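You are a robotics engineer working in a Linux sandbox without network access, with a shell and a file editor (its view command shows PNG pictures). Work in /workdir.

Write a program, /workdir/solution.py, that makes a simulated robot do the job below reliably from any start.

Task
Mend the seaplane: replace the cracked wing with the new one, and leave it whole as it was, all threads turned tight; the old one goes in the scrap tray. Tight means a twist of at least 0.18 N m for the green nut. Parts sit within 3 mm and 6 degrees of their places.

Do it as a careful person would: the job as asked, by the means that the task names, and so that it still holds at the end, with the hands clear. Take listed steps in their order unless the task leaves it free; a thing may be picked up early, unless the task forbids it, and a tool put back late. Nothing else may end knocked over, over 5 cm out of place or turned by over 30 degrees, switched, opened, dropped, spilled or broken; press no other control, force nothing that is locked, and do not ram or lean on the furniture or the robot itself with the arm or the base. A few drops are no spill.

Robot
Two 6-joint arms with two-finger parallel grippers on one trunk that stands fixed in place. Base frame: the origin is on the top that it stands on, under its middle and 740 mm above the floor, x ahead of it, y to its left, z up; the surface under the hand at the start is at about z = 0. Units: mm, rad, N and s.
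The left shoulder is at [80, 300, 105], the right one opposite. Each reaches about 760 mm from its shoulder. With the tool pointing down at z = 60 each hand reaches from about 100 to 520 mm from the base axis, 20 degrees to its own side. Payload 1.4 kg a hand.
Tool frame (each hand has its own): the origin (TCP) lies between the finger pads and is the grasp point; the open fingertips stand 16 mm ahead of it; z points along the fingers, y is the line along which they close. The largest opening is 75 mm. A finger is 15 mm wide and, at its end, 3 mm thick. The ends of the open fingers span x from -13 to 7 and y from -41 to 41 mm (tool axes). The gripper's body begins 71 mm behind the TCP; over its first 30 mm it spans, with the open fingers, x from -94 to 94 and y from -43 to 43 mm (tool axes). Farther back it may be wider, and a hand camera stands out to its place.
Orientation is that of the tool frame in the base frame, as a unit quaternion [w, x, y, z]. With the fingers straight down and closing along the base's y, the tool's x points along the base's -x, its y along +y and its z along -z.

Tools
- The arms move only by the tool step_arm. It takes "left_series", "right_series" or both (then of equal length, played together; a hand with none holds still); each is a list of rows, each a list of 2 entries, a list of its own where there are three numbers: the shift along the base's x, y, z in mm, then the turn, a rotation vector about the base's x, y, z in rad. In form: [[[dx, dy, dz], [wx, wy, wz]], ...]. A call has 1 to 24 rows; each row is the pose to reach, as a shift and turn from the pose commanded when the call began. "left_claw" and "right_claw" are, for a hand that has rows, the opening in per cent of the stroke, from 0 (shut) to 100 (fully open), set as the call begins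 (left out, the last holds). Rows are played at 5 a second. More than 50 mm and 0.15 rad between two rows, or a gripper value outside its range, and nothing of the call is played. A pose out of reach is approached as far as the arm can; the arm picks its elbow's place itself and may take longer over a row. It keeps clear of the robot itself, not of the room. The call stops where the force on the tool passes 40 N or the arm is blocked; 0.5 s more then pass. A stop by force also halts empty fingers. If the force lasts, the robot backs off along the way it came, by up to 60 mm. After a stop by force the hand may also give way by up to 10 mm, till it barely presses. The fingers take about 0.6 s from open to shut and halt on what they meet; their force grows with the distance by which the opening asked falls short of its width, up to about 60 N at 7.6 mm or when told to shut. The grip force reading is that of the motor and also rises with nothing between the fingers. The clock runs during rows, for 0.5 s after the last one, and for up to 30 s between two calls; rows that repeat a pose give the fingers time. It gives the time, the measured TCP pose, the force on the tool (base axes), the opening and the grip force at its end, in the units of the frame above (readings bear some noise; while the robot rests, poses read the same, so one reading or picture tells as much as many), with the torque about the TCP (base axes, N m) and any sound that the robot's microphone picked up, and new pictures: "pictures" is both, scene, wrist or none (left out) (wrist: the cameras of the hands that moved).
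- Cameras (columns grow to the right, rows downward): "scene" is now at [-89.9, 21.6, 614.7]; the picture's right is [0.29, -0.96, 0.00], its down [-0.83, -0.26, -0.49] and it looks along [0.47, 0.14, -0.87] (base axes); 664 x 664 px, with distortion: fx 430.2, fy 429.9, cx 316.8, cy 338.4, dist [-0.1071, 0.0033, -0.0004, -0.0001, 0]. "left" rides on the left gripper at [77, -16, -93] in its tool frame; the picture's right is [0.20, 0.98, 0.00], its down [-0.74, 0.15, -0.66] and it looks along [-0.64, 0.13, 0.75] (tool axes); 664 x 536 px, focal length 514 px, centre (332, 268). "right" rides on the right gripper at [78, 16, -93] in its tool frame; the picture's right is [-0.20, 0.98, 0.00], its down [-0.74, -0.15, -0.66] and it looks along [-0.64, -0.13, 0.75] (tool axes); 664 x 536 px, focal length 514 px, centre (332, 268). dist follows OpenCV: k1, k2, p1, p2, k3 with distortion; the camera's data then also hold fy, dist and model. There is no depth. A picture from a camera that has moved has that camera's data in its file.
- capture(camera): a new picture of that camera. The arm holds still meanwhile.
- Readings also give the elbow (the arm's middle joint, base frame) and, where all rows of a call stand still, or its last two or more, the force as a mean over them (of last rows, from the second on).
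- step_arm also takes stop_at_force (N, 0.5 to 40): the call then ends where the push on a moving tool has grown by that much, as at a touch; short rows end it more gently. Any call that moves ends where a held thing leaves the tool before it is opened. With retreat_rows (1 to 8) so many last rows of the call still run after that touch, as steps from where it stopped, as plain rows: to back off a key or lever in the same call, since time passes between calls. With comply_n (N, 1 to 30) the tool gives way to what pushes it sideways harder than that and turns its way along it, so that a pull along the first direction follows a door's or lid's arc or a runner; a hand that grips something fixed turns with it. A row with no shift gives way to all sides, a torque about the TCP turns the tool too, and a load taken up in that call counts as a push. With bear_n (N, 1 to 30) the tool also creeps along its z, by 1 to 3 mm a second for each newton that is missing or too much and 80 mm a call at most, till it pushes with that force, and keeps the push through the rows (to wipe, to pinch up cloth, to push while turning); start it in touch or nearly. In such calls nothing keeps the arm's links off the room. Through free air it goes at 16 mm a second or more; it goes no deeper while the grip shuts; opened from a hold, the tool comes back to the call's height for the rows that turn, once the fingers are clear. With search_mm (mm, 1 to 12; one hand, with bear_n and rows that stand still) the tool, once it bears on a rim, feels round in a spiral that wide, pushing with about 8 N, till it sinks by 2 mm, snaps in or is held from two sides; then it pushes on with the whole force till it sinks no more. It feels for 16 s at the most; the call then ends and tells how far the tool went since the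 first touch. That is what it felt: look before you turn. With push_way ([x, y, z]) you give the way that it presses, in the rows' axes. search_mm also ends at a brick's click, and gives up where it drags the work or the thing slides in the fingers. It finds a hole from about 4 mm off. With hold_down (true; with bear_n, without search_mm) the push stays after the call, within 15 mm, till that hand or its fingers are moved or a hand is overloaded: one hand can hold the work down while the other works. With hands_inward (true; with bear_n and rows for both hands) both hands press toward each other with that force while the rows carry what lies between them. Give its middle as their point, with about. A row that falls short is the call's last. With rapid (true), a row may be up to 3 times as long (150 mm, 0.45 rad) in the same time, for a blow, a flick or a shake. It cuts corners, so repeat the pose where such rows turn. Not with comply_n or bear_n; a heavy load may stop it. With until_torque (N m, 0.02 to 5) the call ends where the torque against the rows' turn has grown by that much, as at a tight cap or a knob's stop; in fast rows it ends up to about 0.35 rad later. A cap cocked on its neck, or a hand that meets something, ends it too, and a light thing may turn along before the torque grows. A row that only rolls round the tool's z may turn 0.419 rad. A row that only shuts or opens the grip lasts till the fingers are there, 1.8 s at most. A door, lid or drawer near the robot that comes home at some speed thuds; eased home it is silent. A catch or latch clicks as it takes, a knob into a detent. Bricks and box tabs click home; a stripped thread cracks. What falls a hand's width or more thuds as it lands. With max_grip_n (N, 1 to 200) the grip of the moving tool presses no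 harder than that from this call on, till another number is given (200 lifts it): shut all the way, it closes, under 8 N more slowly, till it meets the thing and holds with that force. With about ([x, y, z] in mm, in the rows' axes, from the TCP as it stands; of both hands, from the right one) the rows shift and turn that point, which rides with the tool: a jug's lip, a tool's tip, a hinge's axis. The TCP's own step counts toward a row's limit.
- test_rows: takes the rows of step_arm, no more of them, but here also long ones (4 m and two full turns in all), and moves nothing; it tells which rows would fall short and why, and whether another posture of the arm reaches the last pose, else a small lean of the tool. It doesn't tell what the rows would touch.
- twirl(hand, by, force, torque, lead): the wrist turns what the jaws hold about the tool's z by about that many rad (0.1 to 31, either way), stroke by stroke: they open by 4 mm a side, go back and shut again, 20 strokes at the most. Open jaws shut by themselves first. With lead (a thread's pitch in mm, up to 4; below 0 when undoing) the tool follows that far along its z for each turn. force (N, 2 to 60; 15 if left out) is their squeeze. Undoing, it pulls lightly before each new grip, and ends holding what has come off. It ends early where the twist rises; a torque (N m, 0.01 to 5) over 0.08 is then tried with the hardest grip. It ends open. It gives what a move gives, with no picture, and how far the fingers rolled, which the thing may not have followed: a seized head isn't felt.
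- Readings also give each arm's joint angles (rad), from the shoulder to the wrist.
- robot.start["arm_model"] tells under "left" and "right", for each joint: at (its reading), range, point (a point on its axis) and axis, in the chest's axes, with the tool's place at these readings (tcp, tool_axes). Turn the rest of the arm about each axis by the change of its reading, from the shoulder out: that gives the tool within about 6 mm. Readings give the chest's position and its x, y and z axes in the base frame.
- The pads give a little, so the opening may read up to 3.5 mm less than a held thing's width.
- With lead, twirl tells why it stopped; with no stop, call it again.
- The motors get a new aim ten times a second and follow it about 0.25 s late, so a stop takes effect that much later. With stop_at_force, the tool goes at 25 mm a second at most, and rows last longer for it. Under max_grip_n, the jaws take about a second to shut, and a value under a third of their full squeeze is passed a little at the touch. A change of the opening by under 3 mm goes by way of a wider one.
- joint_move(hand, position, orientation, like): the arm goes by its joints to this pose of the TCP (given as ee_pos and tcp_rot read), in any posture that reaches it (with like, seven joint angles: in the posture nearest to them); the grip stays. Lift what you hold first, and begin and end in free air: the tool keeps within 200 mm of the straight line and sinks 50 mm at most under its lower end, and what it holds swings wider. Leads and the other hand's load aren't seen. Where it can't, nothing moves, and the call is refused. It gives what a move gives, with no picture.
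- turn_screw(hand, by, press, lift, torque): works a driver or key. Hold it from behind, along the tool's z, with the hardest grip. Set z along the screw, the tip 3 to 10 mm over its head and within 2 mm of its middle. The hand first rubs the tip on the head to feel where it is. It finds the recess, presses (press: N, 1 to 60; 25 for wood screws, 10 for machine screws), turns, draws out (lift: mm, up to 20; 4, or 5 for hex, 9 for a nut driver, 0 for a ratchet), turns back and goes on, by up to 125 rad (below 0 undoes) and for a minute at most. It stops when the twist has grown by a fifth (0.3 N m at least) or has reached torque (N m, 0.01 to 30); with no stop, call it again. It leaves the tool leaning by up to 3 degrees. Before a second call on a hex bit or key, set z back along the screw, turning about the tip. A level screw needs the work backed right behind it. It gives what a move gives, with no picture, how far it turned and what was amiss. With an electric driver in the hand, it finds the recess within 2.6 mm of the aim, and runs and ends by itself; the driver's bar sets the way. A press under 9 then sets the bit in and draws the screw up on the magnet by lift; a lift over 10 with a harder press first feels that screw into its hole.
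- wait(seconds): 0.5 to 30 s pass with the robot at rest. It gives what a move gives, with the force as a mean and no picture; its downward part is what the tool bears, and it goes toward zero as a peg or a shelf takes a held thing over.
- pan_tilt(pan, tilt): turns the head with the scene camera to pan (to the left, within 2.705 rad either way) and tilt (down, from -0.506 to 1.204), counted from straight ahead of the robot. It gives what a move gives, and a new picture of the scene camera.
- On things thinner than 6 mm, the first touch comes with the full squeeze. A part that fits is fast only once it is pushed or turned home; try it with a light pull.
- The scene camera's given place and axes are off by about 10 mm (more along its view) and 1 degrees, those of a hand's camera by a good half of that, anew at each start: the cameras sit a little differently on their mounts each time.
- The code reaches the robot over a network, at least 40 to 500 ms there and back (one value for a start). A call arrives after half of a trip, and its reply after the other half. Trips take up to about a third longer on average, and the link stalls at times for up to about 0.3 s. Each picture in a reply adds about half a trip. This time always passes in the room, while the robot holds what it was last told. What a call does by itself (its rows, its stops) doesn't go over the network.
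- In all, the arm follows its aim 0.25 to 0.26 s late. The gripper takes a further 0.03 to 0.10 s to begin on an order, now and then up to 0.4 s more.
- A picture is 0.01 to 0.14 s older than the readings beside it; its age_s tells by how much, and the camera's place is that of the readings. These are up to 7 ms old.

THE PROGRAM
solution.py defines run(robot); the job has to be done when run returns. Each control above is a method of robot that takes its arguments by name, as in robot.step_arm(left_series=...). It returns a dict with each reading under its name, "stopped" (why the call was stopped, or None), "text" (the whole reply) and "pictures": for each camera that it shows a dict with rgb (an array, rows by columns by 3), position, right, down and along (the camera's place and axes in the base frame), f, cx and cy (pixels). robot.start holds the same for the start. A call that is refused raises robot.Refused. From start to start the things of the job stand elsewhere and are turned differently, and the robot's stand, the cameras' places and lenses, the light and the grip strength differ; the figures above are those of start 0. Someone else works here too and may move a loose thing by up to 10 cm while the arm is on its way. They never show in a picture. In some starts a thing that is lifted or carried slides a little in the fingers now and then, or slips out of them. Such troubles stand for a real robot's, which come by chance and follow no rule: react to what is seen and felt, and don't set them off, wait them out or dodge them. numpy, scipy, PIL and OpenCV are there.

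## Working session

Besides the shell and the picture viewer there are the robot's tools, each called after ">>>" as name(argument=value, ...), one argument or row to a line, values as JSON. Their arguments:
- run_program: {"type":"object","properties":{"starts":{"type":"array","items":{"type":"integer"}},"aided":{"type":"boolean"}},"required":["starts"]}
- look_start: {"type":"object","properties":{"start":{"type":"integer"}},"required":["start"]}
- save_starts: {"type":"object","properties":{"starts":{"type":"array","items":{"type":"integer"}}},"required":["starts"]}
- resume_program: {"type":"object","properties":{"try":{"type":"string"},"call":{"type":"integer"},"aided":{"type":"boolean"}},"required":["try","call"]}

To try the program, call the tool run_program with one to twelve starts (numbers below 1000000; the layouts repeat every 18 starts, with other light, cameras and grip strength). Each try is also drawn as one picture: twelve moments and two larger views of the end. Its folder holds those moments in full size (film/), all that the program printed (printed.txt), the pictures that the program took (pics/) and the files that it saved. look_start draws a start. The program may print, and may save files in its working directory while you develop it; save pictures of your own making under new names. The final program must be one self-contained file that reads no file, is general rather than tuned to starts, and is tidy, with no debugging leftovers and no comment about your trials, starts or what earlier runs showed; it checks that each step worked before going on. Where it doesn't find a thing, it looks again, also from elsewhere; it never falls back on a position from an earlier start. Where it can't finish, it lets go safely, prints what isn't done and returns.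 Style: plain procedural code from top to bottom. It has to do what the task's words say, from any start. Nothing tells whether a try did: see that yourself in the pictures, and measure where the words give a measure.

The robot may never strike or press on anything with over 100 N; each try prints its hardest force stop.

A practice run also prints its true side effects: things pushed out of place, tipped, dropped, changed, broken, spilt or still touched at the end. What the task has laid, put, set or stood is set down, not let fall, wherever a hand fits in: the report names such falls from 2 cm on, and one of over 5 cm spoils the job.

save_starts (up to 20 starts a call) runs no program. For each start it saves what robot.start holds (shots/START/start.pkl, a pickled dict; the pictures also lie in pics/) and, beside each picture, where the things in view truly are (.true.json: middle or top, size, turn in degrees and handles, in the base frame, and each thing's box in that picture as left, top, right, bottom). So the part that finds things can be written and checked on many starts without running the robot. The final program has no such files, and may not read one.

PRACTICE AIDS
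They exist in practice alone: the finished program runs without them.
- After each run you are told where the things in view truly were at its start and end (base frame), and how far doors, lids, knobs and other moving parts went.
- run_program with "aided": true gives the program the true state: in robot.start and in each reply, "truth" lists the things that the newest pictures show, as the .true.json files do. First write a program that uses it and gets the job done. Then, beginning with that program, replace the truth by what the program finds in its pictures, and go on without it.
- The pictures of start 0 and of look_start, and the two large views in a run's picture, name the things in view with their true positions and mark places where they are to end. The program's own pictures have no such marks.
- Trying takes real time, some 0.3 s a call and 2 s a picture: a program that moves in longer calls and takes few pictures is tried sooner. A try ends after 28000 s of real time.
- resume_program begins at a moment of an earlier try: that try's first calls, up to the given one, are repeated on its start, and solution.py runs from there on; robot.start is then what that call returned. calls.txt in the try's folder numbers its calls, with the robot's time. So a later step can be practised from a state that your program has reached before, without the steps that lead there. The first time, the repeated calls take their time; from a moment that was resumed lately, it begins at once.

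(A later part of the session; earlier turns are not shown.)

```bash
cd /workdir && cat src/30_vision.py
```

```text
# ---------------------------------------------------------------- pictures

def make_view(picture):
    """A picture with its lens and, for each paint, how much each pixel looks like it."""
    rgb = np.asarray(picture['rgb'], np.float32) / 255
    hue, sat, val = cv2.split(cv2.cvtColor(cv2.GaussianBlur(rgb, (0, 0), 0.6), cv2.COLOR_RGB2HSV))
    hue = (hue + 60) % 360 - 60
    lit = ramp(val, 0.07, 0.14)
    greenish = ramp(hue - 11 * ramp(val, 0.4, 0.75), 51, 56)
    paint = {RED: ramp(hue, -25, -14) * ramp(hue, 22, 17) * ramp(sat + 0.12 * ramp(hue, 10, 4), 0.45, 0.58) * lit,
             YELLOW: ramp(hue + 8 * ramp(sat, 0.6, 0.72), 36, 41) * (1 - greenish) * ramp(sat, 0.38, 0.48)
             * ramp(val, 0.2, 0.3),
             GREEN: greenish * ramp(hue, 160, 140) * ramp(val + 0.09 * ramp(sat, 0.4, 0.55) * ramp(hue, 70, 85), 0.07, 0.14)
             * ramp(sat + 0.19 * ramp(hue, 80, 100) * ramp(val, 0.6, 0.45), 0.28, 0.36),
             BLUE: ramp(hue, 208, 215) * ramp(hue, 262, 245) * ramp(sat, 0.29, 0.38) * lit,
             WOOD: ramp(hue, 16, 21) * ramp(hue, 44, 40) * ramp(sat, 0.28, 0.35) * ramp(sat, 0.8, 0.7)
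             * ramp(val, 0.18, 0.26),
             WHITE: ramp(sat, 0.45, 0.3) * ramp(val, 0.2, 0.35),
             DARK: ramp(val, 0.42, 0.30) * ramp(sat * val, 0.16, 0.10)}
    glaring = ramp(hue, 74, 84) * ramp(hue, 140, 125) * ramp(sat, 0.13, 0.19) * ramp(val, 0.45, 0.6)
    if (glaring > paint[GREEN] + 0.3).mean() < 0.03:  # more of it is the green table, not a nut's top
        paint[GREEN] = np.maximum(paint[GREEN], glaring)
    u, _, vt = np.linalg.svd(np.array([picture['right'], picture['down'], picture['along']], float).T)
    return dict(rgb=rgb, paint=paint, pose=frame(u @ vt, picture['position']), fingers=[],
                focal=np.array([picture['f'], picture.get('fy', picture['f'])]),
                centre=np.array([picture['cx'], picture['cy']]) - 0.5,
                lens=np.array(picture.get('dist', np.zeros(5)), float))


def project(view, points):
    """Pixels of points that are given in the camera's frame."""
    xy = points[..., :2] / np.maximum(points[..., 2:], 5)
    k1, k2, p1, p2, k3 = view['lens']
    if k1:
        x, y = xy[..., 0], xy[..., 1]
        r = np.minimum(x * x + y * y, 2.5)
        g = 1 + r * (k1 + r * (k2 + r * k3))
        xy = np.stack([x * g + 2 * p1 * x * y + p2 * (r + 2 * x * x),
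                       y * g + p1 * (r + 2 * y * y) + 2 * p2 * x * y], -1)
    return xy * view['focal'] + view['centre']


def paint_table(view):
    """Add to a picture of the whole table the paints OTHER (all but bare table) and GREY (the tray's)."""
    rgb = cv2.GaussianBlur(view['rgb'], (0, 0), 1.2)
    total = rgb.sum(2) + 0.05
    tint = np.dstack([(rgb[..., 2] - rgb[..., 0]) / total, (3 * rgb[..., 1] - rgb.sum(2)) / total, total])
    x, y = np.meshgrid(np.arange(120, 460, 10), np.arange(-400, 400, 10))
    pixels = project(view, apply(inv(view['pose']), np.c_[x.ravel(), y.ravel(), 0 * x.ravel()])).astype(int)
    pixels = pixels[((pixels >= 0) & (pixels < rgb.shape[1::-1])).all(1)]
    samples = tint[pixels[:, 1], pixels[:, 0]]
    blue, green, light = np.median(samples[samples[:, 0] > np.percentile(samples[:, 0], 30)], axis=0)
    view['paint'][OTHER] = 1 - (ramp(tint[..., 0] - blue, -0.055, -0.04) * ramp(tint[..., 0] - blue, 0.10, 0.07)
                                * ramp(np.abs(tint[..., 1] - green), 0.06, 0.04) * ramp(total / light, 0.35, 0.5))
    view['paint'][GREY] = (np.maximum(view['paint'][OTHER], ramp(total / light, 0.7, 0.6))
                           * ramp(total / light, 0.9, 0.7) * ramp(np.ptp(rgb, axis=2), 0.16, 0.10))


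def cast(things, rays):
    """Depth and paint of the first solid on each ray; things are (model, pose in the camera's frame)."""
    depth, paint = np.full(len(rays), np.inf), np.full(len(rays), -1)
    for shape, T in things:
        ways, eye = rays @ T[:3, :3], inv(T)[:3, 3]
        for piece in shape['solids']:
            slope = ways @ piece['planes'][:, :3].T
            slope[np.abs(slope) < 1e-9] = 1e-9
            t = -(piece['planes'][:, :3] @ eye + piece['planes'][:, 3]) / slope
            enter, leave = np.where(slope < 0, t, 0).max(1), np.where(slope > 0, t, np.inf).min(1)
            hit = (enter < leave) & (enter < depth)
            depth[hit], paint[hit] = enter[hit], piece['paint']
    return depth, paint


def outline(view, shape, T, things):
    """The edge points of a shape at T that should show: in its frame, as pixels, their normals, paints."""
    sight = unit(shape['points'] - inv(T)[:3, 3])
    a, b = (shape['first'] * sight).sum(1), (shape['second'] * sight).sum(1)
    k = np.nonzero(np.where(shape['flat'], a < -0.2, a * b < 0))[0]
    out = unit(np.cross(sight[k], shape['tangent'][k]))
    out *= np.sign((out * shape['outward'][k]).sum(1))[:, None]
    points = shape['points'][k] + out * shape['bevel'][k, None]
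    seen, out = apply(T, points), out @ T[:3, :3].T
    pixels = project(view, seen)
    ok = ((seen[:, 2] > 20) & (pixels > 4).all(1) & (pixels < np.array(view['rgb'].shape[1::-1]) - 5).all(1)
          & (np.abs(seen[:, :2]).max(1) < 1.1 * seen[:, 2]))
    k, points, seen, out, pixels = k[ok], points[ok], seen[ok], out[ok], pixels[ok]
    run = unit(project(view, seen + 0.5 * shape['tangent'][k] @ T[:3, :3].T) - pixels)
    normals = np.c_[run[:, 1], -run[:, 0]]
    normals *= np.sign((normals * (project(view, seen + 0.5 * out) - pixels)).sum(1))[:, None]
    aside = out * (2.2 * seen[:, 2:] / view['focal'][0])
    depth, paint = cast(things, unit(np.vstack([seen - aside, seen + aside])))
    depth, paint = depth.reshape(2, -1) - np.linalg.norm(seen, axis=1), paint.reshape(2, -1)
    own, slack = shape['paint'][k], 3 + 4 * np.linalg.norm(aside, axis=1)
    ok = np.where(shape['flat'][k], (np.abs(depth) < slack).all(0),
                  (paint[0] == own) & (paint[1] != own) & (depth[0] > -12 - slack) & (depth[1] > -slack))
    ok &= (own != WHITE) | np.isin(paint[1], (RED, YELLOW, BLUE))
    return points[ok], pixels[ok], normals[ok], own[ok]


def profiles(image, pixels, normals, steps):
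    q = (pixels[:, None] + normals[:, None] * steps[..., None]).astype(np.float32)
    return cv2.remap(image, q[..., 0], q[..., 1], cv2.INTER_LINEAR, borderMode=cv2.BORDER_REPLICATE)


def find_edges(view, pixels, normals, paints, reach):
    """Where along each normal the paint ends, to a fraction of a pixel, and whether it clearly does."""
    steps = np.arange(-reach - 3.0, reach + 4)[None]
    inside = np.zeros((len(pixels), steps.size))
    for paint in np.unique(paints):
        k = paints == paint
        if paint in view['paint']:
            inside[k] = profiles(view['paint'][paint], pixels[k], normals[k], steps)
        else:
            bright = profiles(view['rgb'], pixels[k], normals[k], steps).max(2)
            bright = ramp(bright / np.maximum(np.percentile(bright, 80, axis=1)[:, None], 0.05), 0.6, 0.9)
            inside[k] = bright if paint == FACE else 1 - bright
    n = 2 * reach + 1
    score = sum(inside[:, i:n + i] - inside[:, i + 4:n + i + 4] for i in range(3)) / 3
    best = (score - 0.25 * np.abs(steps[:, 3:-3]) / reach).argmax(1)
    offset = best - float(reach)
    for _ in range(2):
        colour = profiles(view['rgb'], pixels, normals, offset[:, None] + np.arange(-3, 3.1, 0.5))
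        beyond = colour[:, -3:].mean(1)
        step = colour[:, :3].mean(1) - beyond
        share = ((colour[:, 2:-2] - beyond[:, None]) * step[:, None]).sum(2)
        offset += 0.5 * np.clip(share / np.maximum((step * step).sum(1), 1e-4)[:, None], 0, 1).sum(1) - 2.25
    ok = ((score[np.arange(len(best)), best] > 0.5) & (np.abs(offset - best + reach) < 2.2)
          & (np.linalg.norm(step, axis=1) > np.clip(0.18 * np.linalg.norm(beyond, axis=1), 0.04, 0.08)))
    return pixels + normals * offset[:, None], ok


def fit(view, group, guess, spread, others=(), reach=12, play=None):
    """Fit a group of (model, place in the group) to the picture's edges.

    `spread` is how far (mm and rad, in the group's axes) it may lie from the guess, `play` the same
    for each member about its place. `others` are (model, pose) that may hide it. Gives the pose, the
    members' places, the number of edge points that agree, and their share of those that should show.
    """
    camera = inv(view['pose'])
    poses = priors = np.array([camera @ guess] + [X for _, X in group])
    fixed = [(shape, camera @ X) for shape, X in others] + view['fingers']
    stiff = np.diag(np.maximum(np.vstack([spread, play or np.zeros((len(group), 6))]).ravel(), 1e-5) ** -2)
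    reaches = [int(reach)]
    while reaches[-1] > 3:
        reaches.append(max(3, int(reaches[-1] * 0.65)))
    for width in [reaches[0]] + reaches + [3]:
        members = [(shape, poses[0] @ X) for (shape, _), X in zip(group, poses[1:])]
        found = [outline(view, shape, T, members + fixed) for shape, T in members]
        own, pixels, normals, paints = (np.concatenate(column) for column in zip(*found))
        member, expected = np.repeat(np.arange(1, len(poses)), [len(f[0]) for f in found]), len(own)
        if expected < 8:
            return SimpleNamespace(pose=guess, places=priors[1:], count=0, share=0.0, hidden=True)
        pixels, ok = find_edges(view, pixels, normals, paints, width)
        own, member, pixels, normals = own[ok], member[ok], pixels[ok], normals[ok]
        scale = max(0.7, width / 4)
        for _ in range(4):
            points = np.einsum('nij,nj->ni', poses[member, :3, :3], own) + poses[member, :3, 3]
            seen = apply(poses[0], points)
            here = project(view, seen)
            miss = ((here - pixels) * normals).sum(1)
            slope = np.stack([((project(view, seen + 0.01 * axis) - here) * normals).sum(1) * 100
                              for axis in poses[0, :3, :3].T], 1)
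            own_slope = np.einsum('nij,ni->nj', poses[member, :3, :3], slope)
            J = np.zeros((len(own), len(poses), 6))
            J[:, 0] = np.c_[slope, np.cross(points, slope)]
            J[np.arange(len(own)), member] = np.c_[own_slope, np.cross(own, own_slope)]
            J = J.reshape(len(own), len(stiff))
            weight = 1 / (1 + (miss / scale) ** 2) / (2.2 * scale) ** 2
            strayed = np.ravel([untwist(X) for X in inv(priors) @ poses])
            steps = -np.linalg.solve(J.T @ (J * weight[:, None]) + stiff, J.T @ (weight * miss) + stiff @ strayed)
            poses = poses @ np.array([twist(step) for step in steps.reshape(-1, 6)])
    count = int((np.abs(miss) < 1.3).sum())
    return SimpleNamespace(pose=view['pose'] @ poses[0], places=poses[1:], count=count, share=count / expected, hidden=False)


CELL = 2.5
AREA = (-20.0, 760.0, -620.0, 620.0)


def from_above(view, image, z, outside=0.0):
    """An image laid onto the level z, in cells of the table's area (rows along y, columns along x)."""
    x, y = np.meshgrid(np.arange(AREA[0], AREA[1], CELL), np.arange(AREA[2], AREA[3], CELL))
    seen = apply(inv(view['pose']), np.stack([x, y, np.full(x.shape, z)], -1))
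    pixels = project(view, seen).astype(np.float32)
    pixels[(seen[..., 2] < 20) | (np.abs(seen[..., :2]).max(-1) > 1.2 * seen[..., 2])] = -10
    return cv2.remap(image.astype(np.float32), pixels[..., 0], pixels[..., 1], cv2.INTER_LINEAR,
                     borderValue=outside)


def stencil(outline, yaw, eye):
    """An outline as a filter: +1 in all on its inside, less on a band round it.

    Points that have a height are first cast onto the level from the eye.
    """
    polygon = outline[:, :2] @ rz(yaw)[:2, :2].T
    if outline.shape[1] == 3:
        polygon = eye[:2] + (polygon - eye[:2]) * np.clip(eye[2] / np.maximum(eye[2] - outline[:, 2:], 1), 0.5, 2)
        polygon = polygon[ConvexHull(polygon).vertices]
    size = int(np.abs(polygon).max() / CELL) + 6
    inside = np.zeros((2 * size + 1, 2 * size + 1), np.uint8)
    cv2.fillPoly(inside, [np.round((polygon / CELL + size) * 16).astype(np.int32)], 1, shift=4)
    band = cv2.dilate(inside, np.ones((9, 9), np.uint8)) - cv2.dilate(inside, np.ones((5, 5), np.uint8))
    return (inside / inside.sum() - 0.7 * band / band.sum()).astype(np.float32)


def search(view, tops, z, yaws, near=None, within=150.0, count=4):
    """The level poses at the height z where the painted tops show best, as (score, pose)."""
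    layers = [from_above(view, view['paint'][paint], z + height) for paint, height, _ in tops]
    eye = None if near is None else view['pose'][:3, 3] - [near[0], near[1], z]
    scores = np.array([sum(cv2.filter2D(layer, -1, stencil(top[2], yaw, eye), borderType=cv2.BORDER_CONSTANT)
                           for layer, top in zip(layers, tops)) for yaw in yaws]) / len(tops)
    best, which = scores.max(0), scores.argmax(0)
    x, y = np.meshgrid(np.arange(AREA[0], AREA[1], CELL), np.arange(AREA[2], AREA[3], CELL))
    if near is not None:
        best[np.hypot(x - near[0], y - near[1]) > within] = -1
    found = []
    for _ in range(count):
        k = np.unravel_index(best.argmax(), best.shape)
        if best[k] > 0.2:
            found.append((float(best[k]), at(x[k], y[k], z, yaws[which[k]])))
        best[np.hypot(x - x[k], y - y[k]) < 25] = -1
    return found
```

```bash
cd /workdir && cat src/40_arm.py
```

```text
# ---------------------------------------------------------------- the arms' geometry

LOWEST = np.radians([-140, -88, -88, -176, -88, -118])
HIGHEST = np.radians([140, 118, 85, -2, 88, 118])
DOWN = np.diag([-1.0, 1.0, -1.0])
WRIST_TO_TCP = np.array([44, 0, 166.3])
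UPPER_ARM, FOREARM = 264.03, np.array([245.0, 0, 60])
PLAY = 0.11 * DEG  # the first joint's backlash
FRICTION = np.radians([0.26, 0.22, 0.28, 0.3, 0.2, 0.18])  # by how much each joint trails its command
STIFFNESS = np.array([80, 80, 80, 10, 10, 10])  # of the joints, N m per rad
OPEN = 75.0
PARKED = np.radians([35, -10, 10, -25, 0, 0])


def foot(hand):
    return np.array([60, 300 * SIDE[hand], 0.0])


def tool_pose(hand, a):
    """The tool's pose at these joint angles."""
    pitch = np.cumsum(a[1:4])
    wrist = [20, 0, 105] + ry(pitch[0]) @ [0, 0, UPPER_ARM] + ry(pitch[1]) @ FOREARM + ry(pitch[2]) @ [0, 0, -74]
    R = rz(a[0]) @ ry(pitch[2]) @ rx(a[4]) @ rz(a[5]) @ DOWN
    return frame(R, foot(hand) + rz(a[0]) @ wrist + R @ WRIST_TO_TCP)


def joints(hand, T):
    """The joint angles for a pose of the tool; beyond its reach the arm is stretched."""
    wrist = T[:3, 3] - T[:3, :3] @ WRIST_TO_TCP - foot(hand)
    swing = np.arctan2(wrist[1], wrist[0])
    M = rz(-swing) @ T[:3, :3] @ DOWN
    pitch = np.arctan2(M[0, 2], M[2, 2])
    x, z = np.hypot(*wrist[:2]) - 20 + 74 * np.sin(pitch), wrist[2] - 105 + 74 * np.cos(pitch)
    upper, fore, far = UPPER_ARM, np.linalg.norm(FOREARM), np.hypot(x, z)
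    shoulder = np.arctan2(x, z) - np.arccos(np.clip((upper ** 2 + far ** 2 - fore ** 2) / (2 * upper * far), -1, 1))
    elbow = (np.arccos(np.clip((far ** 2 - upper ** 2 - fore ** 2) / (2 * upper * fore), -1, 1))
             - np.arctan2(FOREARM[0], FOREARM[2]))
    return np.array([swing, shoulder, elbow, pitch - shoulder - elbow,
                     np.arcsin(np.clip(-M[1, 2], -1, 1)), np.arctan2(M[1, 0], M[1, 1])])


def bend(a, offsets):
    """What the true joint angles have more than the motors read: offsets and the wrist's sag."""
    return offsets - 0.6 * DEG * np.array([0, 0, 0, np.sin(a[1:4].sum()), np.sin(a[4]), 0])


def motor_angles(hand, T):
    arm = job.arm[hand]
    a = joints(hand, inv(arm.stand) @ T)
    return a - bend(a, arm.offsets)


def true_pose(hand, a):
    arm = job.arm[hand]
    return arm.stand @ tool_pose(hand, a + bend(a, arm.offsets))


def leeway(hand, a):
    """How far these angles stay from the joints' stops, a stretched elbow and the other arm's place (rad)."""
    return min((a - LOWEST).min(), (HIGHEST - a).min(), a[2] + 60 * DEG, SIDE[hand] * a[0] + 115 * DEG)


def spare(hand, T):
    return leeway(hand, motor_angles(hand, T))


def where(hand):
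    return true_pose(hand, job.arm[hand].angles)


def aimed(hand):
    return true_pose(hand, job.arm[hand].aim)


def give(hand, a, force, moment=(0, 0, 0)):
    """By how much the soft joints yield to a load on the tool."""
    T = tool_pose(hand, a)
    nudged = [tool_pose(hand, a + 0.001 * axis) for axis in np.eye(6)]
    return np.array([(X - T)[:3, 3] @ force + 1000 * turn_of(X[:3, :3] @ T[:3, :3].T) @ moment
                     for X in nudged]) / STIFFNESS


def pressing(hand, T, force):
    """The motor angles to aim at so that the arm, held at T, pushes straight down with this force."""
    a = motor_angles(hand, T)
    return a - give(hand, a, (0, 0, force))


def hand_points(width):
    """Points on the fingers and the gripper's body (tool frame), and the room that each needs."""
    points = []
    for z, back, thick in ((16, -5, 3), (6, -15, 5), (-8, -28, 8), (-22, -40, 14), (-38, -55, 20), (-55, -70, 25)):
        for side in (-1, 1):
            points += [[x, side * (width / 2 + 4), z] for x in np.linspace(back, 6, 2 + int(-back / 14))]
            points += [[6, side * (width / 2 + thick), z], [6, side * width / 2, z]]
    points += [[x, y, z] for x in np.linspace(-94, 94, 13) for y in np.linspace(-45, 45, 7) for z in (-71, -110)]
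    points += [[x, y, -160] for x in (-100, -44, 20, 94) for y in (-55, 0, 55)]
    points = np.array(points)
    return points, 10 * ramp(points[:, 2], 0, -50)


def shape_points(shape):
    return np.array([[x, y, z] for x0, x1, y0, y1, z0, z1 in shape['boxes']
                     for x in np.linspace(x0, x1, 2 + int((x1 - x0) / 12)) for y in (y0, 0, y1) for z in (z0, z1)])


def distance(points, but=()):
    """Each point's distance from the nearest known thing."""
    nearest = np.full(len(points), 1000.0)
    for name, pose in job.pose.items():
        if name not in but:
            local, boxes = apply(inv(pose), points)[:, None], SHAPES[name]['boxes']
            beyond = np.maximum(boxes[:, 0::2] - local, local - boxes[:, 1::2])
            nearest = np.minimum(nearest, (np.linalg.norm(np.maximum(beyond, 0), axis=2)
                                           + np.minimum(beyond.max(2), 0)).min(1))
    return nearest


def clearance(hand, T, points, need=0.0, but=()):
    """The least room that points of a hand's tool frame have to spare at the pose T."""
    points = apply(T, points)
    return (np.minimum(distance(points, [*but, f'{hand} arm']), points[:, 2]) - need).min()


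# ---------------------------------------------------------------- moving

def take_in(reply):
    """Note a reply's readings."""
    job.now = reply
    for hand in HANDS:
        arm, side = job.arm[hand], SIDE[hand]
        q, (w, x, y, z) = reply[hand + '_joint angles'], reply[hand + '_tcp_rot']
        by_joints = tool_pose(hand, np.array([-side * q[0], q[1], q[3] - np.pi / 2, q[4] - np.pi / 2,
                                              side * (q[5] - np.pi / 2), side * q[6]]))
        read = blend(frame(Rotation.from_quat([x, y, z, w]).as_matrix()), by_joints, 0.5)
        read[:3, 3] = reply[hand + '_ee_pos']
        angles = joints(hand, read)
        angles[0] = np.clip(arm.angles[0], angles[0] - PLAY, angles[0] + PLAY)
        arm.angles, arm.width = angles, reply[hand + '_grip_width']
    return reply


def find_aim(hand):
    """Reckon from the load that the arm feels where it would come to rest if it were free."""
    arm = job.arm[hand]
    arm.aim = arm.angles - give(hand, arm.angles, job.now[hand + '_force'], job.now[hand + '_moment'])
    arm.ahead = np.zeros(6)


def order(tool, **how):
    try:
        return take_in(getattr(job.robot, tool)(**how))
    except job.robot.Refused as refusal:
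        for hand in HANDS:
            find_aim(hand)
        raise Stuck(f'the robot refused a call: {refusal}')


def next_rows(hand, path, longest):
    """Take the rows for one call off the front of a path of motor angles.

    Each joint is sent a little ahead of its aim, against its friction.
    """
    arm, rows = job.arm[hand], []
    start = last = tool_pose(hand, arm.aim + arm.ahead)
    while path and len(rows) < 24 and gap(start, last)[1] < 2.6:
        step = path[0] - arm.aim
        ahead = arm.ahead + ramp(np.abs(step), 0, 0.08 * DEG) * (FRICTION * np.sign(step) - arm.ahead)
        T = tool_pose(hand, path[0] + ahead)
        far, angle = gap(last, T)
        if far > 45 or angle > longest:
            path.insert(0, arm.aim + step / 2)
            continue
        rows.append([(T[:3, 3] - start[:3, 3]).tolist(), turn_of(T[:3, :3] @ start[:3, :3].T).tolist()])
        arm.aim, arm.ahead, last = path.pop(0), ahead, T
    return rows


def play_rows(hand, path, width=None, touching=False, look=False, **how):
    """Move through a list of motor angles, one a row; tells whether it stopped or fell short.

    In free air the next move sets out from where the arm came to rest. While it is `touching`,
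    the aim stays as it is, so that the arm presses no harder from call to call.
    """
    arm, path, stopped, slipped = job.arm[hand], list(path), False, False
    if width is not None:
        how[hand + '_claw'] = float(np.clip(100 * width / OPEN, 0, 100))
    while path and not stopped and not slipped:
        how[hand + '_series'] = next_rows(hand, path, 0.44 if how.get('rapid') else 0.147)
        reply = order('step_arm', pictures='wrist' if look and not path else 'none', **how)
        far, angle = gap(where(hand), aimed(hand))
        stopped = bool(reply['stopped']) or far > (45 if touching else 30) or angle > 20 * DEG
        slipped = arm.load and arm.width < arm.span - 6
    if stopped or (not touching and far > 5 and np.linalg.norm(job.now[hand + '_force']) > 6):
        find_aim(hand)
    elif not touching:
        behind = np.clip(arm.aim - arm.angles, -0.3 * DEG, 0.3 * DEG)
        arm.aim, arm.ahead = arm.angles, np.clip(arm.ahead + 0.6 * behind, -DEG, DEG)
    if slipped:
        job.pose[arm.load] = where(hand) @ arm.grip
        raise Lost(arm.load)
    return stopped


def glide(hand, goal, step=20.0, look=False, **how):
    """Take the tool straight to a pose."""
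    here = aimed(hand)
    far, angle = gap(here, goal)
    count = int(max(far / step, angle / 0.1)) + 1
    path = [motor_angles(hand, blend(here, goal, (k + 1) / count)) for k in range(count)]
    return play_rows(hand, path + path[-1:] * look, look=look, **how)


def settle(hand, goal, within=0.7, tries=6):
    """Correct until the tool has come to a pose, against the joints' friction."""
    for _ in range(tries):
        far, angle = gap(where(hand), goal)
        if far < within and angle < within * 0.7 * DEG:
            return True
        if glide(hand, goal, 8.0):
            break
    return False


def set_jaws(hand, width, **how):
    return play_rows(hand, [job.arm[hand].aim] * 3, width, **how)


def swing_path(hand, corners):
    """Motor angles in short steps through the given ones."""
    path = []
    for a, b in zip(corners, corners[1:]):
        poses = [tool_pose(hand, a + (b - a) * t) for t in np.linspace(0, 1, 9)]
        far, angle = 8 * np.max([gap(A, B) for A, B in zip(poses, poses[1:])], axis=0)
        count = int(max(far / 25, angle / 0.1)) + 1
        path += [a + (b - a) * (k + 1) / count for k in range(count)]
    return path


def raised(hand, T, rise):
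    """A pose above T. Where the wrist could not follow otherwise, it leans outward about the held part's foot."""
    arm, T = job.arm[hand], up(T, rise)
    pivot = apply(T, apply(arm.grip, [0, 0, -height_of(arm.load)]) if arm.load else [0, 0, 16])
    axis = at(*pivot, motor_angles(hand, T)[0])
    for _ in range(30):
        over = motor_angles(hand, T)[3] - HIGHEST[3] + 3 * DEG
        if over < 0.3 * DEG:
            break
        T = axis @ frame(ry(-min(over, 2 * DEG))) @ inv(axis) @ T
    return T


def back_off(hand, rise):
    glide(hand, raised(hand, where(hand), rise), 12.0)


def routes(hand, goal):
    """Ways to a pose as lists of motor angles, the short ones first: up and aside, across, and down again."""
    def corners(T):
        swing, found = motor_angles(hand, T)[0], [(0, [])]
        for rise, (out, forward) in product((0, 35, 75, 125, 185), ((0, 0), (70, 0), (0, 70), (-90, 0))):
            a = motor_angles(hand, raised(hand, at(forward + out * np.cos(swing), out * np.sin(swing)) @ T, rise))
            if (rise or out or forward) and leeway(hand, a) > -2 * DEG:
                found.append((rise + abs(out) + forward, [a]))
        return found

    for (_, first), (_, last) in sorted(product(corners(aimed(hand)), corners(goal)), key=lambda w: w[0][0] + w[1][0]):
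        yield swing_path(hand, [job.arm[hand].aim] + first + last + [motor_angles(hand, goal)])


def free_way(hand, goal, width):
    """The shortest way to a pose on which the hand, and what it holds, keeps clear of the things on the table."""
    arm, here = job.arm[hand], where(hand)
    points, need = hand_points(max(arm.width, width or 0))
    if arm.load:
        carried = apply(arm.grip, shape_points(SHAPES[arm.load]))
        points, need = np.vstack([points, carried]), np.r_[need, np.zeros(len(carried))]
    room = [clearance(hand, T, points, need, [arm.load]) for T in (here, goal)]
    best, most = None, -15.0
    for path in routes(hand, goal):
        worst = 0.0
        for a in path[:-1]:
            T = true_pose(hand, a)
            wanted = min(25, room[0] - 1 + 0.2 * gap(T, here)[0], room[1] - 1 + 0.2 * gap(T, goal)[0])
            worst = min(worst, clearance(hand, T, points, need, [arm.load]) - wanted)
            if worst <= most:
                break
        if worst > most:
            best, most = path, worst
        if most == 0:
            break
    if best is None:
        raise Stuck(f'the {hand} hand has no free way')
    return best


def travel(hand, goal, width=None, look=False):
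    """Take the tool to a pose in free air, with the other arm folded away."""
    for other in HANDS:
        if other != hand:
            park(other)
    job.arm[hand].parked = False
    for _ in range(3):
        path = free_way(hand, goal, width)
        if not play_rows(hand, path + path[-1:] * look, width, look=look):
            return
        back_off(hand, 50)
    raise Stuck(f'the {hand} arm is blocked')


def park(hand):
    """Fold the arm away to its own side."""
    if not job.arm[hand].parked:
        for arm in job.arm.values():
            arm.parked = True
        travel(hand, true_pose(hand, PARKED * [SIDE[hand], 1, 1, 1, 1, 1]))
        job.arm[hand].parked = True


def park_both():
    for hand in HANDS:
        park(hand)
```

```bash
cd /workdir && cat src/50_see.py
```

```text
# ---------------------------------------------------------------- looking

HEAD_POSES = [(0.0, 1.05), (0.6, 1.05), (-0.6, 1.05), (0.0, 1.2)]
# Looks at the plane that show an arm's errors: distance, roll, sway to the side, lean (mm and degrees).
LOOKS = [(130, 0, 0, 20), (110, -50, 12, 16), (100, -100, 0, 8), (80, -20, -15, 8),
         (130, 45, 15, 32), (90, 100, 0, 8), (110, 70, -15, 16)]


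def usual_mount(hand):
    s = SIDE[hand]
    u, _, vt = np.linalg.svd(np.array([[0.2027 * s, 0.9792, 0], [-0.7388, 0.1527 * s, -0.6565],
                                       [-0.6428, 0.1332 * s, 0.7544]]).T)
    return frame(u @ vt, (77.6, -16 * s, -93.7))


def jaws(hand):
    return [(FINGERS[side], at(y=side * job.arm[hand].width / 2)) for side in (-1, 1)]


def mounted(hand, view):
    """A hand's picture, placed where its camera truly is."""
    mount = job.arm[hand].mount
    return dict(view, pose=where(hand) @ mount, fingers=[(shape, inv(mount) @ X) for shape, X in jaws(hand)])


def hand_view(hand):
    """The hand camera's picture of the last call, or else a new one."""
    if hand not in (job.now.get('pictures') or {}):
        play_rows(hand, [job.arm[hand].aim], look=True)
    return mounted(hand, make_view(job.now['pictures'].pop(hand)))


def scene_view(pan=HEAD_POSES[0][0], tilt=HEAD_POSES[0][1]):
    view = make_view(order('pan_tilt', pan=pan, tilt=tilt)['pictures']['scene'])
    view['pose'] = view['pose'] @ job.scene_mount
    paint_table(view)
    return view


def seat(name):
    """A part's proper place in the plane's frame, turned as it is noted; a nut also at its noted height."""
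    noted = inv(job.pose['body']) @ job.pose[name]
    if name in NUTS:
        return at(*PLACES[name][:2, 3], noted[2, 3], yaw_of(noted))
    return nearest_turn(name, PLACES[name], noted)


def play_of(name):
    """How far a part may be off its seat (mm and rad)."""
    return [0] * 6 if name == 'body' else [0, 0, 0.3, 0, 0, 0.05] if name in NUTS else [0.7, 0.6, 0, 0, 0, 0.018]


def put_plane(pose):
    shift = level(pose, 0) @ inv(job.pose['body'])
    for name in job.on_plane:
        job.pose[name] = shift @ job.pose[name]


def others(but):
    """The known parts that may hide others, with their poses."""
    for hand, arm in job.arm.items():
        if arm.load:
            job.pose[arm.load] = where(hand) @ arm.grip
    return [(SHAPES[name], pose) for name, pose in job.pose.items() if name in PLACES and name not in but]


def reach_for(view, point, doubt):
    """How many pixels an edge near a point may be off if the point is `doubt` mm off."""
    return min(90, 4 + 2 * doubt * view['focal'][0] / np.linalg.norm(view['pose'][:3, 3] - point))


def group_tops(group):
    return [(paint, X[2, 3] + z, apply(X, np.c_[polygon, np.zeros(len(polygon))])[:, :2])
            for shape, X in group for paint, z, polygon in shape['tops']]


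def sight_plane(view, doubt, tilt=0.003, but=(), rigid=False):
    """Fit the plane, known to about `doubt` mm, in a picture; None if it doesn't show well."""
    names, guess = [name for name in job.on_plane if name not in but], job.pose['body']
    group = [(SHAPES[name], seat(name)) for name in names]
    play = None if rigid else [play_of(name) for name in names]
    spread, hiding = [doubt, doubt, 200 * tilt, tilt, tilt, doubt / 80], others(names)
    best = fit(view, group, guess, spread, hiding, reach_for(view, up(guess, 100)[:3, 3], doubt), play)
    agrees = best.share > 0.7 and best.count > 15
    if best.share < 0.6:
        for _, pose in search(view, group_tops(group), 0, yaw_of(guess) + np.arange(-88, 89, 4) * DEG,
                              guess[:2, 3], count=3):
            found = fit(view, group, pose, np.maximum(spread, [10, 10, 0, 0, 0, 0.1]), hiding, 15 + 300 * tilt, play)
            best = max(best, found, key=lambda f: f.count * f.share * (1.3 - 0.1 * gap(f.pose, guess)[1]))
    best.places = dict(zip(names, best.places))
    return best if agrees or (best.share > 0.45 and best.count > 30) else None


def follow_plane(view, doubt=4, tilt=0.003, but=()):
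    """Note where the plane is now; gives its fit, or None."""
    found = sight_plane(view, doubt, tilt, but)
    if found:
        jump = level(found.pose, 0) @ inv(job.pose['body'])
        if gap(found.pose, job.pose['body'])[0] > 20:
            job.home = jump @ job.home
        put_plane(found.pose)
        job.pose.update({name: job.pose['body'] @ X for name, X in found.places.items() if name not in NUTS})
    return found


def view_pose(hand, point, far, roll, sway=0.0, least_lean=12, room=25):
    """A pose from which the hand's camera sees a point, with this much room from the things on the table, or None."""
    swing = np.arctan2(*(point - foot(hand))[1::-1])
    points, need = hand_points(OPEN)
    for lean in [*range(least_lean, 50, 4), *range(least_lean - 4, -21, -4)]:
        R = rz(swing) @ ry(-lean * DEG) @ rx(sway * DEG) @ rz(roll * DEG) @ DOWN
        T = frame(R, point - R @ [-15, 0, far])
        while clearance(hand, T, points, need, ['robot']) < room and T[2, 3] < 400:
            T = T @ at(z=-5)
        if spare(hand, T) > 6 * DEG and T[2, 3] < 400 and clearance(hand, T, points, need) > 15:
            return T
    return None


def arm_errors(hand, x):
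    """From numbers of unit spread: the joints' offsets, how the arm stands, and where its camera sits."""
    stand = twist(np.r_[x[6:9] * [3, 3, 1.5], x[9] * 0.3 * DEG, (x[10] * 0.5 - 1) * DEG, 0])
    return (x[:6] * np.radians([1.5, 1.2, 1.2, 2.5, 2, 3]), frame(p=foot(hand)) @ stand @ frame(p=-foot(hand)),
            frame(turn(x[11:14] * 0.25 * DEG)) @ job.arm[hand].mount_by_fingers)


def solve_arms(sightings, x, start):
    """Find the arms' errors and the plane's place that best explain how the hands saw the plane."""
    middle = at(z=100)

    def unpack(x):
        return ({'left': arm_errors('left', x[:14]), 'right': arm_errors('right', x[14:28])},
                start @ at(30 * x[28], 30 * x[29], 0, 0.1 * x[30]))

    def misses(x):
        errors, plane = unpack(x)
        rows = []
        for hand, a, seen in sightings:
            offsets, stand, mount = errors[hand]
            camera = stand @ tool_pose(hand, a + bend(a, offsets)) @ mount
            rows.append(untwist(inv(plane @ middle) @ camera @ seen @ middle) / ([0.35] * 3 + [0.12 * DEG] * 3))
        return np.r_[np.ravel(rows), x]

    for loss in ('soft_l1', 'cauchy'):
        x = least_squares(misses, x, loss=loss, f_scale=3.0, max_nfev=15, ftol=1e-3).x
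    errors, plane = unpack(x)
    for hand, arm in job.arm.items():
        arm.offsets, arm.stand, arm.mount = errors[hand]
    put_plane(plane)
    return x


def calibrate():
    """Learn where the hands and cameras truly are from many looks at the plane; tells whether they sufficed."""
    sightings, x, start = [], np.zeros(31), job.pose['body']
    for hand in HANDS:
        arm, mounts, seen = job.arm[hand], [], 0
        for far, roll, sway, lean in LOOKS:
            doubt = 25 if seen == 0 else 10 if seen < 3 else 4
            goal = view_pose(hand, up(job.pose['body'], 105)[:3, 3], far, roll * SIDE[hand], sway, lean, 20 + doubt)
            if not get_to(hand, goal):
                continue
            view = hand_view(hand)
            fingers = fit(dict(view, pose=usual_mount(hand), fingers=[]), jaws(hand), at(),
                          [4, 4, 4, 0.004, 0.004, 0.004], reach=30)
            if fingers.share > 0.4:
                mounts.append(untwist(fingers.pose))
                arm.mount = arm.mount_by_fingers = inv(twist(np.median(mounts, axis=0))) @ usual_mount(hand)
            view = mounted(hand, view)
            found = sight_plane(view, doubt, doubt / 250, rigid=True)
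            if found and seen > 1 and gap(found.pose, job.pose['body'])[0] > 25:
                seen = 0
                break
            if found:
                seen += 1
                sightings.append((hand, arm.angles, inv(view['pose']) @ found.pose))
                x = solve_arms(sightings, x, start)
        park(hand)
        if seen < 4 or not mounts:
            return False
    return True


def find_plane():
    """Find the whole plane with the head's camera."""
    group = [(SHAPES[name], PLACES[name]) for name in job.on_plane]
    tops = [(YELLOW, 127, rounded(240, 48, 20)), BODY['tops'][0]]
    for head in HEAD_POSES:
        view = scene_view(*head)
        for _, pose in search(view, tops, 0, np.arange(0, 360, 6) * DEG, count=2):
            found = fit(view, group, pose, [30, 30, 10, 0.015, 0.015, 0.2], reach=8)
            if found.share > 0.45:
                job.pose.update({name: level(found.pose, 0) @ PLACES[name] for name in job.on_plane})
                return view, found.pose
    raise Stuck('the seaplane was not found')


def note_bare_table(view):
    """Add to the map of bare table, and note how far each cell is from its border."""
    job.bare = job.bare | cv2.medianBlur((from_above(view, view['paint'][OTHER], 0, 1.0) < 0.6).astype(np.uint8), 5)
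    job.room = cv2.distanceTransform(job.bare, cv2.DIST_L2, 3) * CELL


def find_furniture(view):
    """Note where the tray and the leaflet stand; tells whether the tray shows."""
    leaflet = search(view, LEAFLET['tops'], 0, np.arange(-15, 16, 3) * DEG, (470, 50), 200, 1)
    if leaflet and leaflet[0][0] > 0.35:
        job.pose['leaflet'] = leaflet[0][1]
    if 'cracked wing' not in job.on_plane:
        view['paint'][GREY] = np.maximum(view['paint'][GREY], view['paint'][RED])
    tray = search(view, TRAY['tops'], 0, np.arange(-90, 90, 2) * DEG, (330, -150), 330, 1)
    if tray and tray[0][0] > 0.45:
        job.pose['tray'] = tray[0][1]
        return True
    return False


def find_tray():
    park_both()
    if not any(find_furniture(scene_view(*head)) for head in HEAD_POSES):
        raise Stuck('the scrap tray was not found')


def height_of(name):
    return SHAPES[name]['boxes'][0, 5]


def symmetry(name):
    return 60 * DEG if name in NUTS else np.pi


def nearest_turn(name, pose, like):
    """Of the poses of a part that look alike, the one turned most like `like`."""
    return min((pose @ at(yaw=yaw) for yaw in np.arange(0, 6.28, symmetry(name))), key=lambda T: gap(T, like)[1])


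def resting_poses(name):
    """The ways in which a part may lie on a level, the upright one first."""
    if name in NUTS:
        return [at(z=8), frame(ry(90 * DEG), (0, 0, 13.5))]
    if name == 'cabin':
        return [at(z=18), frame(rx(90 * DEG), (0, 0, 21)), frame(ry(90 * DEG), (0, 0, 47))]
    slopes = np.radians([0, 10, -10, 22, -22, 36, -36])
    return [frame(ry(a), (0, 0, 5 + 115 * abs(np.sin(a)))) for a in slopes] + [frame(rx(90 * DEG), (0, 0, 24))]


def unexplained(view, name):
    """A view with this part's paint alone, wiped out where other known things have it."""
    paint = SHAPES[name]['tops'][0][0]
    image = view['paint'][paint].copy()
    known = [apply(pose, piece['rows'][:, :3]) for shape, pose in others([name])
             for piece in shape['solids'] if piece['paint'] == paint]
    known += [apply(job.pose[thing], shape_points(SHAPES[thing]))
              for thing in ('leaflet', 'tray')[:1 + (name == 'new wing')] if thing in job.pose]
    for points in known:
        seen = apply(inv(view['pose']), points)
        if (seen[:, 2] > 20).sum() > 2:
            hull = cv2.convexHull(project(view, seen[seen[:, 2] > 20]).astype(np.int32))
            cv2.fillConvexPoly(image, hull, 0)
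            cv2.polylines(image, [hull], True, 0, 5)
    return dict(view, paint={paint: image})


def may_lie(name, pose):
    """Whether a part at this pose is within reach, rests on something, and is not inside another thing."""
    points = apply(pose, SHAPES[name]['points'])
    return (min(np.linalg.norm(pose[:3, 3] - foot(hand)) for hand in HANDS) < 660
            and distance(pose[None, :3, 3], [name])[0] > 1
            and -7 < points[:, 2].min() and (points[:, 2].min() < 22 or distance(points, [name]).min() < 10))


def candidates(view, name, point=None):
    """Poses where a part seems to lie, the likeliest first; round a given point also tipped ones."""
    view, shape, eye, found = unexplained(view, name), SHAPES[name], view['pose'][:3, 3], []
    stack = max([72] + [PLACES[part][2, 3] + height_of(part) for part in job.on_plane if part not in NUTS + ('body',)])
    yaws = np.arange(0, 180, 15 if name in NUTS else 6) * DEG
    for floor, lie in product(sorted({0, 14, 72, stack, STUD_TOP}), resting_poses(name)[:1 if point is None else None]):
        z, tops, near = floor + lie[2, 3], shape['tops'], None
        if point is not None:
            tops = [(tops[0][0], 0, shape['points'][::3] @ lie[:3, :3].T)]
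            near = eye + (point - eye) * (z - eye[2]) / (point[2] - eye[2])
            if z > eye[2] - 60 or (floor > 14 and np.linalg.norm(near[:2] - job.pose['body'][:2, 3]) > 220):
                continue
        found += [(score, pose @ frame(lie[:3, :3])) for score, pose in search(view, tops, z, yaws, near, 160, 3)]
    return [pose for score, pose in sorted(found, key=lambda f: -f[0]) if score > 0.3 and may_lie(name, pose)]


def fit_loose(view, name, guess, doubt, reach, firm=True):
    """Fit a part that lies about at the guess; if `firm`, its height and tilt are well known."""
    upward, (height, tilt) = np.abs(guess[2, :3]), (2.5, 0.02) if firm else (15, 0.25)
    spread = np.r_[doubt + (height - doubt) * upward, tilt + ((0.3 if name in NUTS else 0.12) - tilt) * upward]
    return fit(view, [(SHAPES[name], at())], guess, spread, others([name]), reach)


def best_around(view, name, near):
    """Of a part's fits in all ways of lying round a first one, that which also agrees best with the last pictures."""
    def worth(found, firm):
        fits = [found] + [fit_loose(earlier, name, found.pose, 3, 12) for earlier in job.glimpses if found.share > 0.4]
        return sum(f.count * f.share for f in fits) * (1 + 0.1 * firm)

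    best, most = near, worth(near, True)
    guesses = [job.pose[name]] + candidates(view, name, job.pose[name][:3, 3])[:16]
    for guess, yaw, firm in product(guesses, (0, -20, 20) if name in NUTS else (0,), (True, False)):
        found = fit_loose(view, name, guess @ at(yaw=yaw * DEG), 10, 22, firm)
        value = worth(found, firm) if may_lie(name, found.pose) else 0
        if value > most:
            best, most = found, value
    job.glimpses.append(view)
    return best


def sight_part(view, name, doubt=4):
    """Fit a loose part near its noted pose, or failing that anyhow around; note its pose if it shows well.

    A part that was seen before and is now behind other things keeps its pose.
    """
    noted, enough = job.pose[name], 8
    found = fit_loose(view, name, noted, doubt, reach_for(view, noted[:3, 3], doubt))
    if found.hidden and doubt < 20:
        return True
    if found.share < 0.65 or doubt > 20:
        found, enough = best_around(view, name, found), 20
    if found.share < 0.5 or found.count < enough:
        return False
    job.pose[name] = nearest_turn(name, found.pose, noted)
    return True


def sight_on_studs(view, name):
    """Note from a picture the plane's pose and a part's on the studs, if it shows there."""
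    plane = follow_plane(view, 5, but=[name])
    if not plane:
        return False
    x, _, z = PLACES[name][:3, 3]
    noted = inv(job.pose['body']) @ job.pose[name] if name in job.on_plane else None
    if name in NUTS:
        heights, spread = (SEATED + 1, FREE - 6, FREE - 1), [0.4, 0.4, 1.5, 0.003, 0.003, 0.3]
        guesses = [level(noted, noted[2, 3]) @ at(yaw=yaw * DEG) for yaw in (0, -20, 20) if noted is not None]
        guesses += [at(x, 0, height, yaw * DEG) for height in heights for yaw in (0, -20, 20)]
    else:
        spread = [1, 1, 1.5, 0.02, 0.02, 0.02]
        guesses = [PLACES[name] if noted is None else noted]
    best = None
    for guess in guesses:
        guess = plane.pose @ at(x, 0, guess[2, 3], yaw_of(guess))
        found = fit(view, [(SHAPES[name], at())], guess, spread, others([name]), 10)
        best = found if best is None or found.share > best.share else best
        if best.share > 0.7:
            break
    local = inv(plane.pose) @ best.pose
    if best.share < 0.5 or best.count < 15 or tilt_of(local) > 3 * DEG:
        return False
    if name not in NUTS and np.linalg.norm(local[:3, 3] - [x, 0, z]) > 2.8:
        return False
    if name in NUTS:
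        z = local[2, 3]
        if noted is not None and abs(z - noted[2, 3]) < 1.0:
            z = 0.4 * z + 0.6 * noted[2, 3]
    job.pose[name] = job.pose['body'] @ (at(x, 0, z, yaw_of(local)) if name in NUTS else level(local, z))
    if name not in job.on_plane:
        job.on_plane.append(name)
    return True


def get_to(hand, goal, width=OPEN):
    """Bring a hand to a pose and take a picture, if there is such a pose and the hand can get there."""
    try:
        if goal is not None:
            travel(hand, goal, width, look=True)
    except Stuck:
        return False
    return goal is not None


def nearer_first(point):
    return sorted(HANDS, key=lambda hand: np.linalg.norm(point - foot(hand)))


def look_round(point, far, sight):
    """Look at a point from a few sides with a hand's camera, until `sight` succeeds on a picture."""
    looks = ((hand, view_pose(hand, point, far, roll, room=35))
             for hand in nearer_first(point) for roll in (0, 70, -70))
    return any(get_to(hand, goal) and sight(hand_view(hand))
               for hand, goal in islice((look for look in looks if look[1] is not None), 3))


def find_on_studs(name):
    point = (job.pose['body'] @ PLACES[name])[:3, 3]
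    return look_round(point, 175 - point[2], lambda view: sight_on_studs(view, name))


def refind_plane(doubtful):
    """Find the plane again with the head's camera; the doubtful part may be on it or not."""
    park_both()
    for head in HEAD_POSES:
        view = scene_view(*head)
        if follow_plane(view, 10) or follow_plane(view, 10, but=[doubtful]):
            return find_furniture(view)
    raise Stuck('the seaplane was not found again')


def search_views():
    """Pictures to search in: from the head, then from the hands of the places that the plane and the tray hide."""
    for head in HEAD_POSES + [(1.3, 1.2), (-1.3, 1.2)]:
        park_both()
        yield scene_view(*head)
    places = apply(job.pose['body'], [(0, 190, 0), (-120, 90, 0), (120, 90, 0), (-120, -30, 0), (120, -30, 0)])
    for roll, point in product((0, 80), [*places, job.pose['tray'][:3, 3]]):
        hand = nearer_first(point)[0]
        if get_to(hand, view_pose(hand, point, 190, roll * SIDE[hand], room=35)):
            yield hand_view(hand)


def locate(name, hints=()):
    """Search for a loose part, and take a close look at what seems to be it."""
    tried = []
    for view in search_views():
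        job.glimpses.append(view)
        for pose in [hint for hint in hints if may_lie(name, hint)] + candidates(view, name)[:4]:
            if sum(gap(pose, other)[0] < 40 for other in tried) < 1 + bool(view['fingers']):
                tried.append(pose)
                job.pose[name] = pose
                far = 190 if 'wing' in name else 110
                if look_round(pose[:3, 3], max(far - pose[2, 3] / 2, 70), lambda view: sight_part(view, name, 25)):
                    return
                del job.pose[name]
    raise Stuck(f'the {name} was not found')


def survey():
    """Fold the arms away, find the things, and tune the cameras to the arms."""
    for hand in HANDS:
        glide(hand, frame(ry(-30 * DEG) @ DOWN, up(where(hand), 95)[:3, 3] - [30, 0, 0]))
        job.arm[hand].parked = False
        park(hand)
    view, seen = find_plane()
    for _ in range(4):
        find_furniture(view)
        calibrated, before, plane = calibrate(), seen, job.pose['body']
        view, seen = find_plane()
        if calibrated and gap(before, seen)[0] < 5:
            break
    else:
        raise Stuck('the hands could not get a good look at the seaplane')
    put_plane(plane)
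    job.home = job.pose['body']
    job.scene_mount = inv(view['pose']) @ job.home @ inv(seen) @ view['pose']
    find_tray()
    note_bare_table(scene_view())
    locate('new wing')
    job.pose['rest'] = level(job.pose['new wing'], 0)
```

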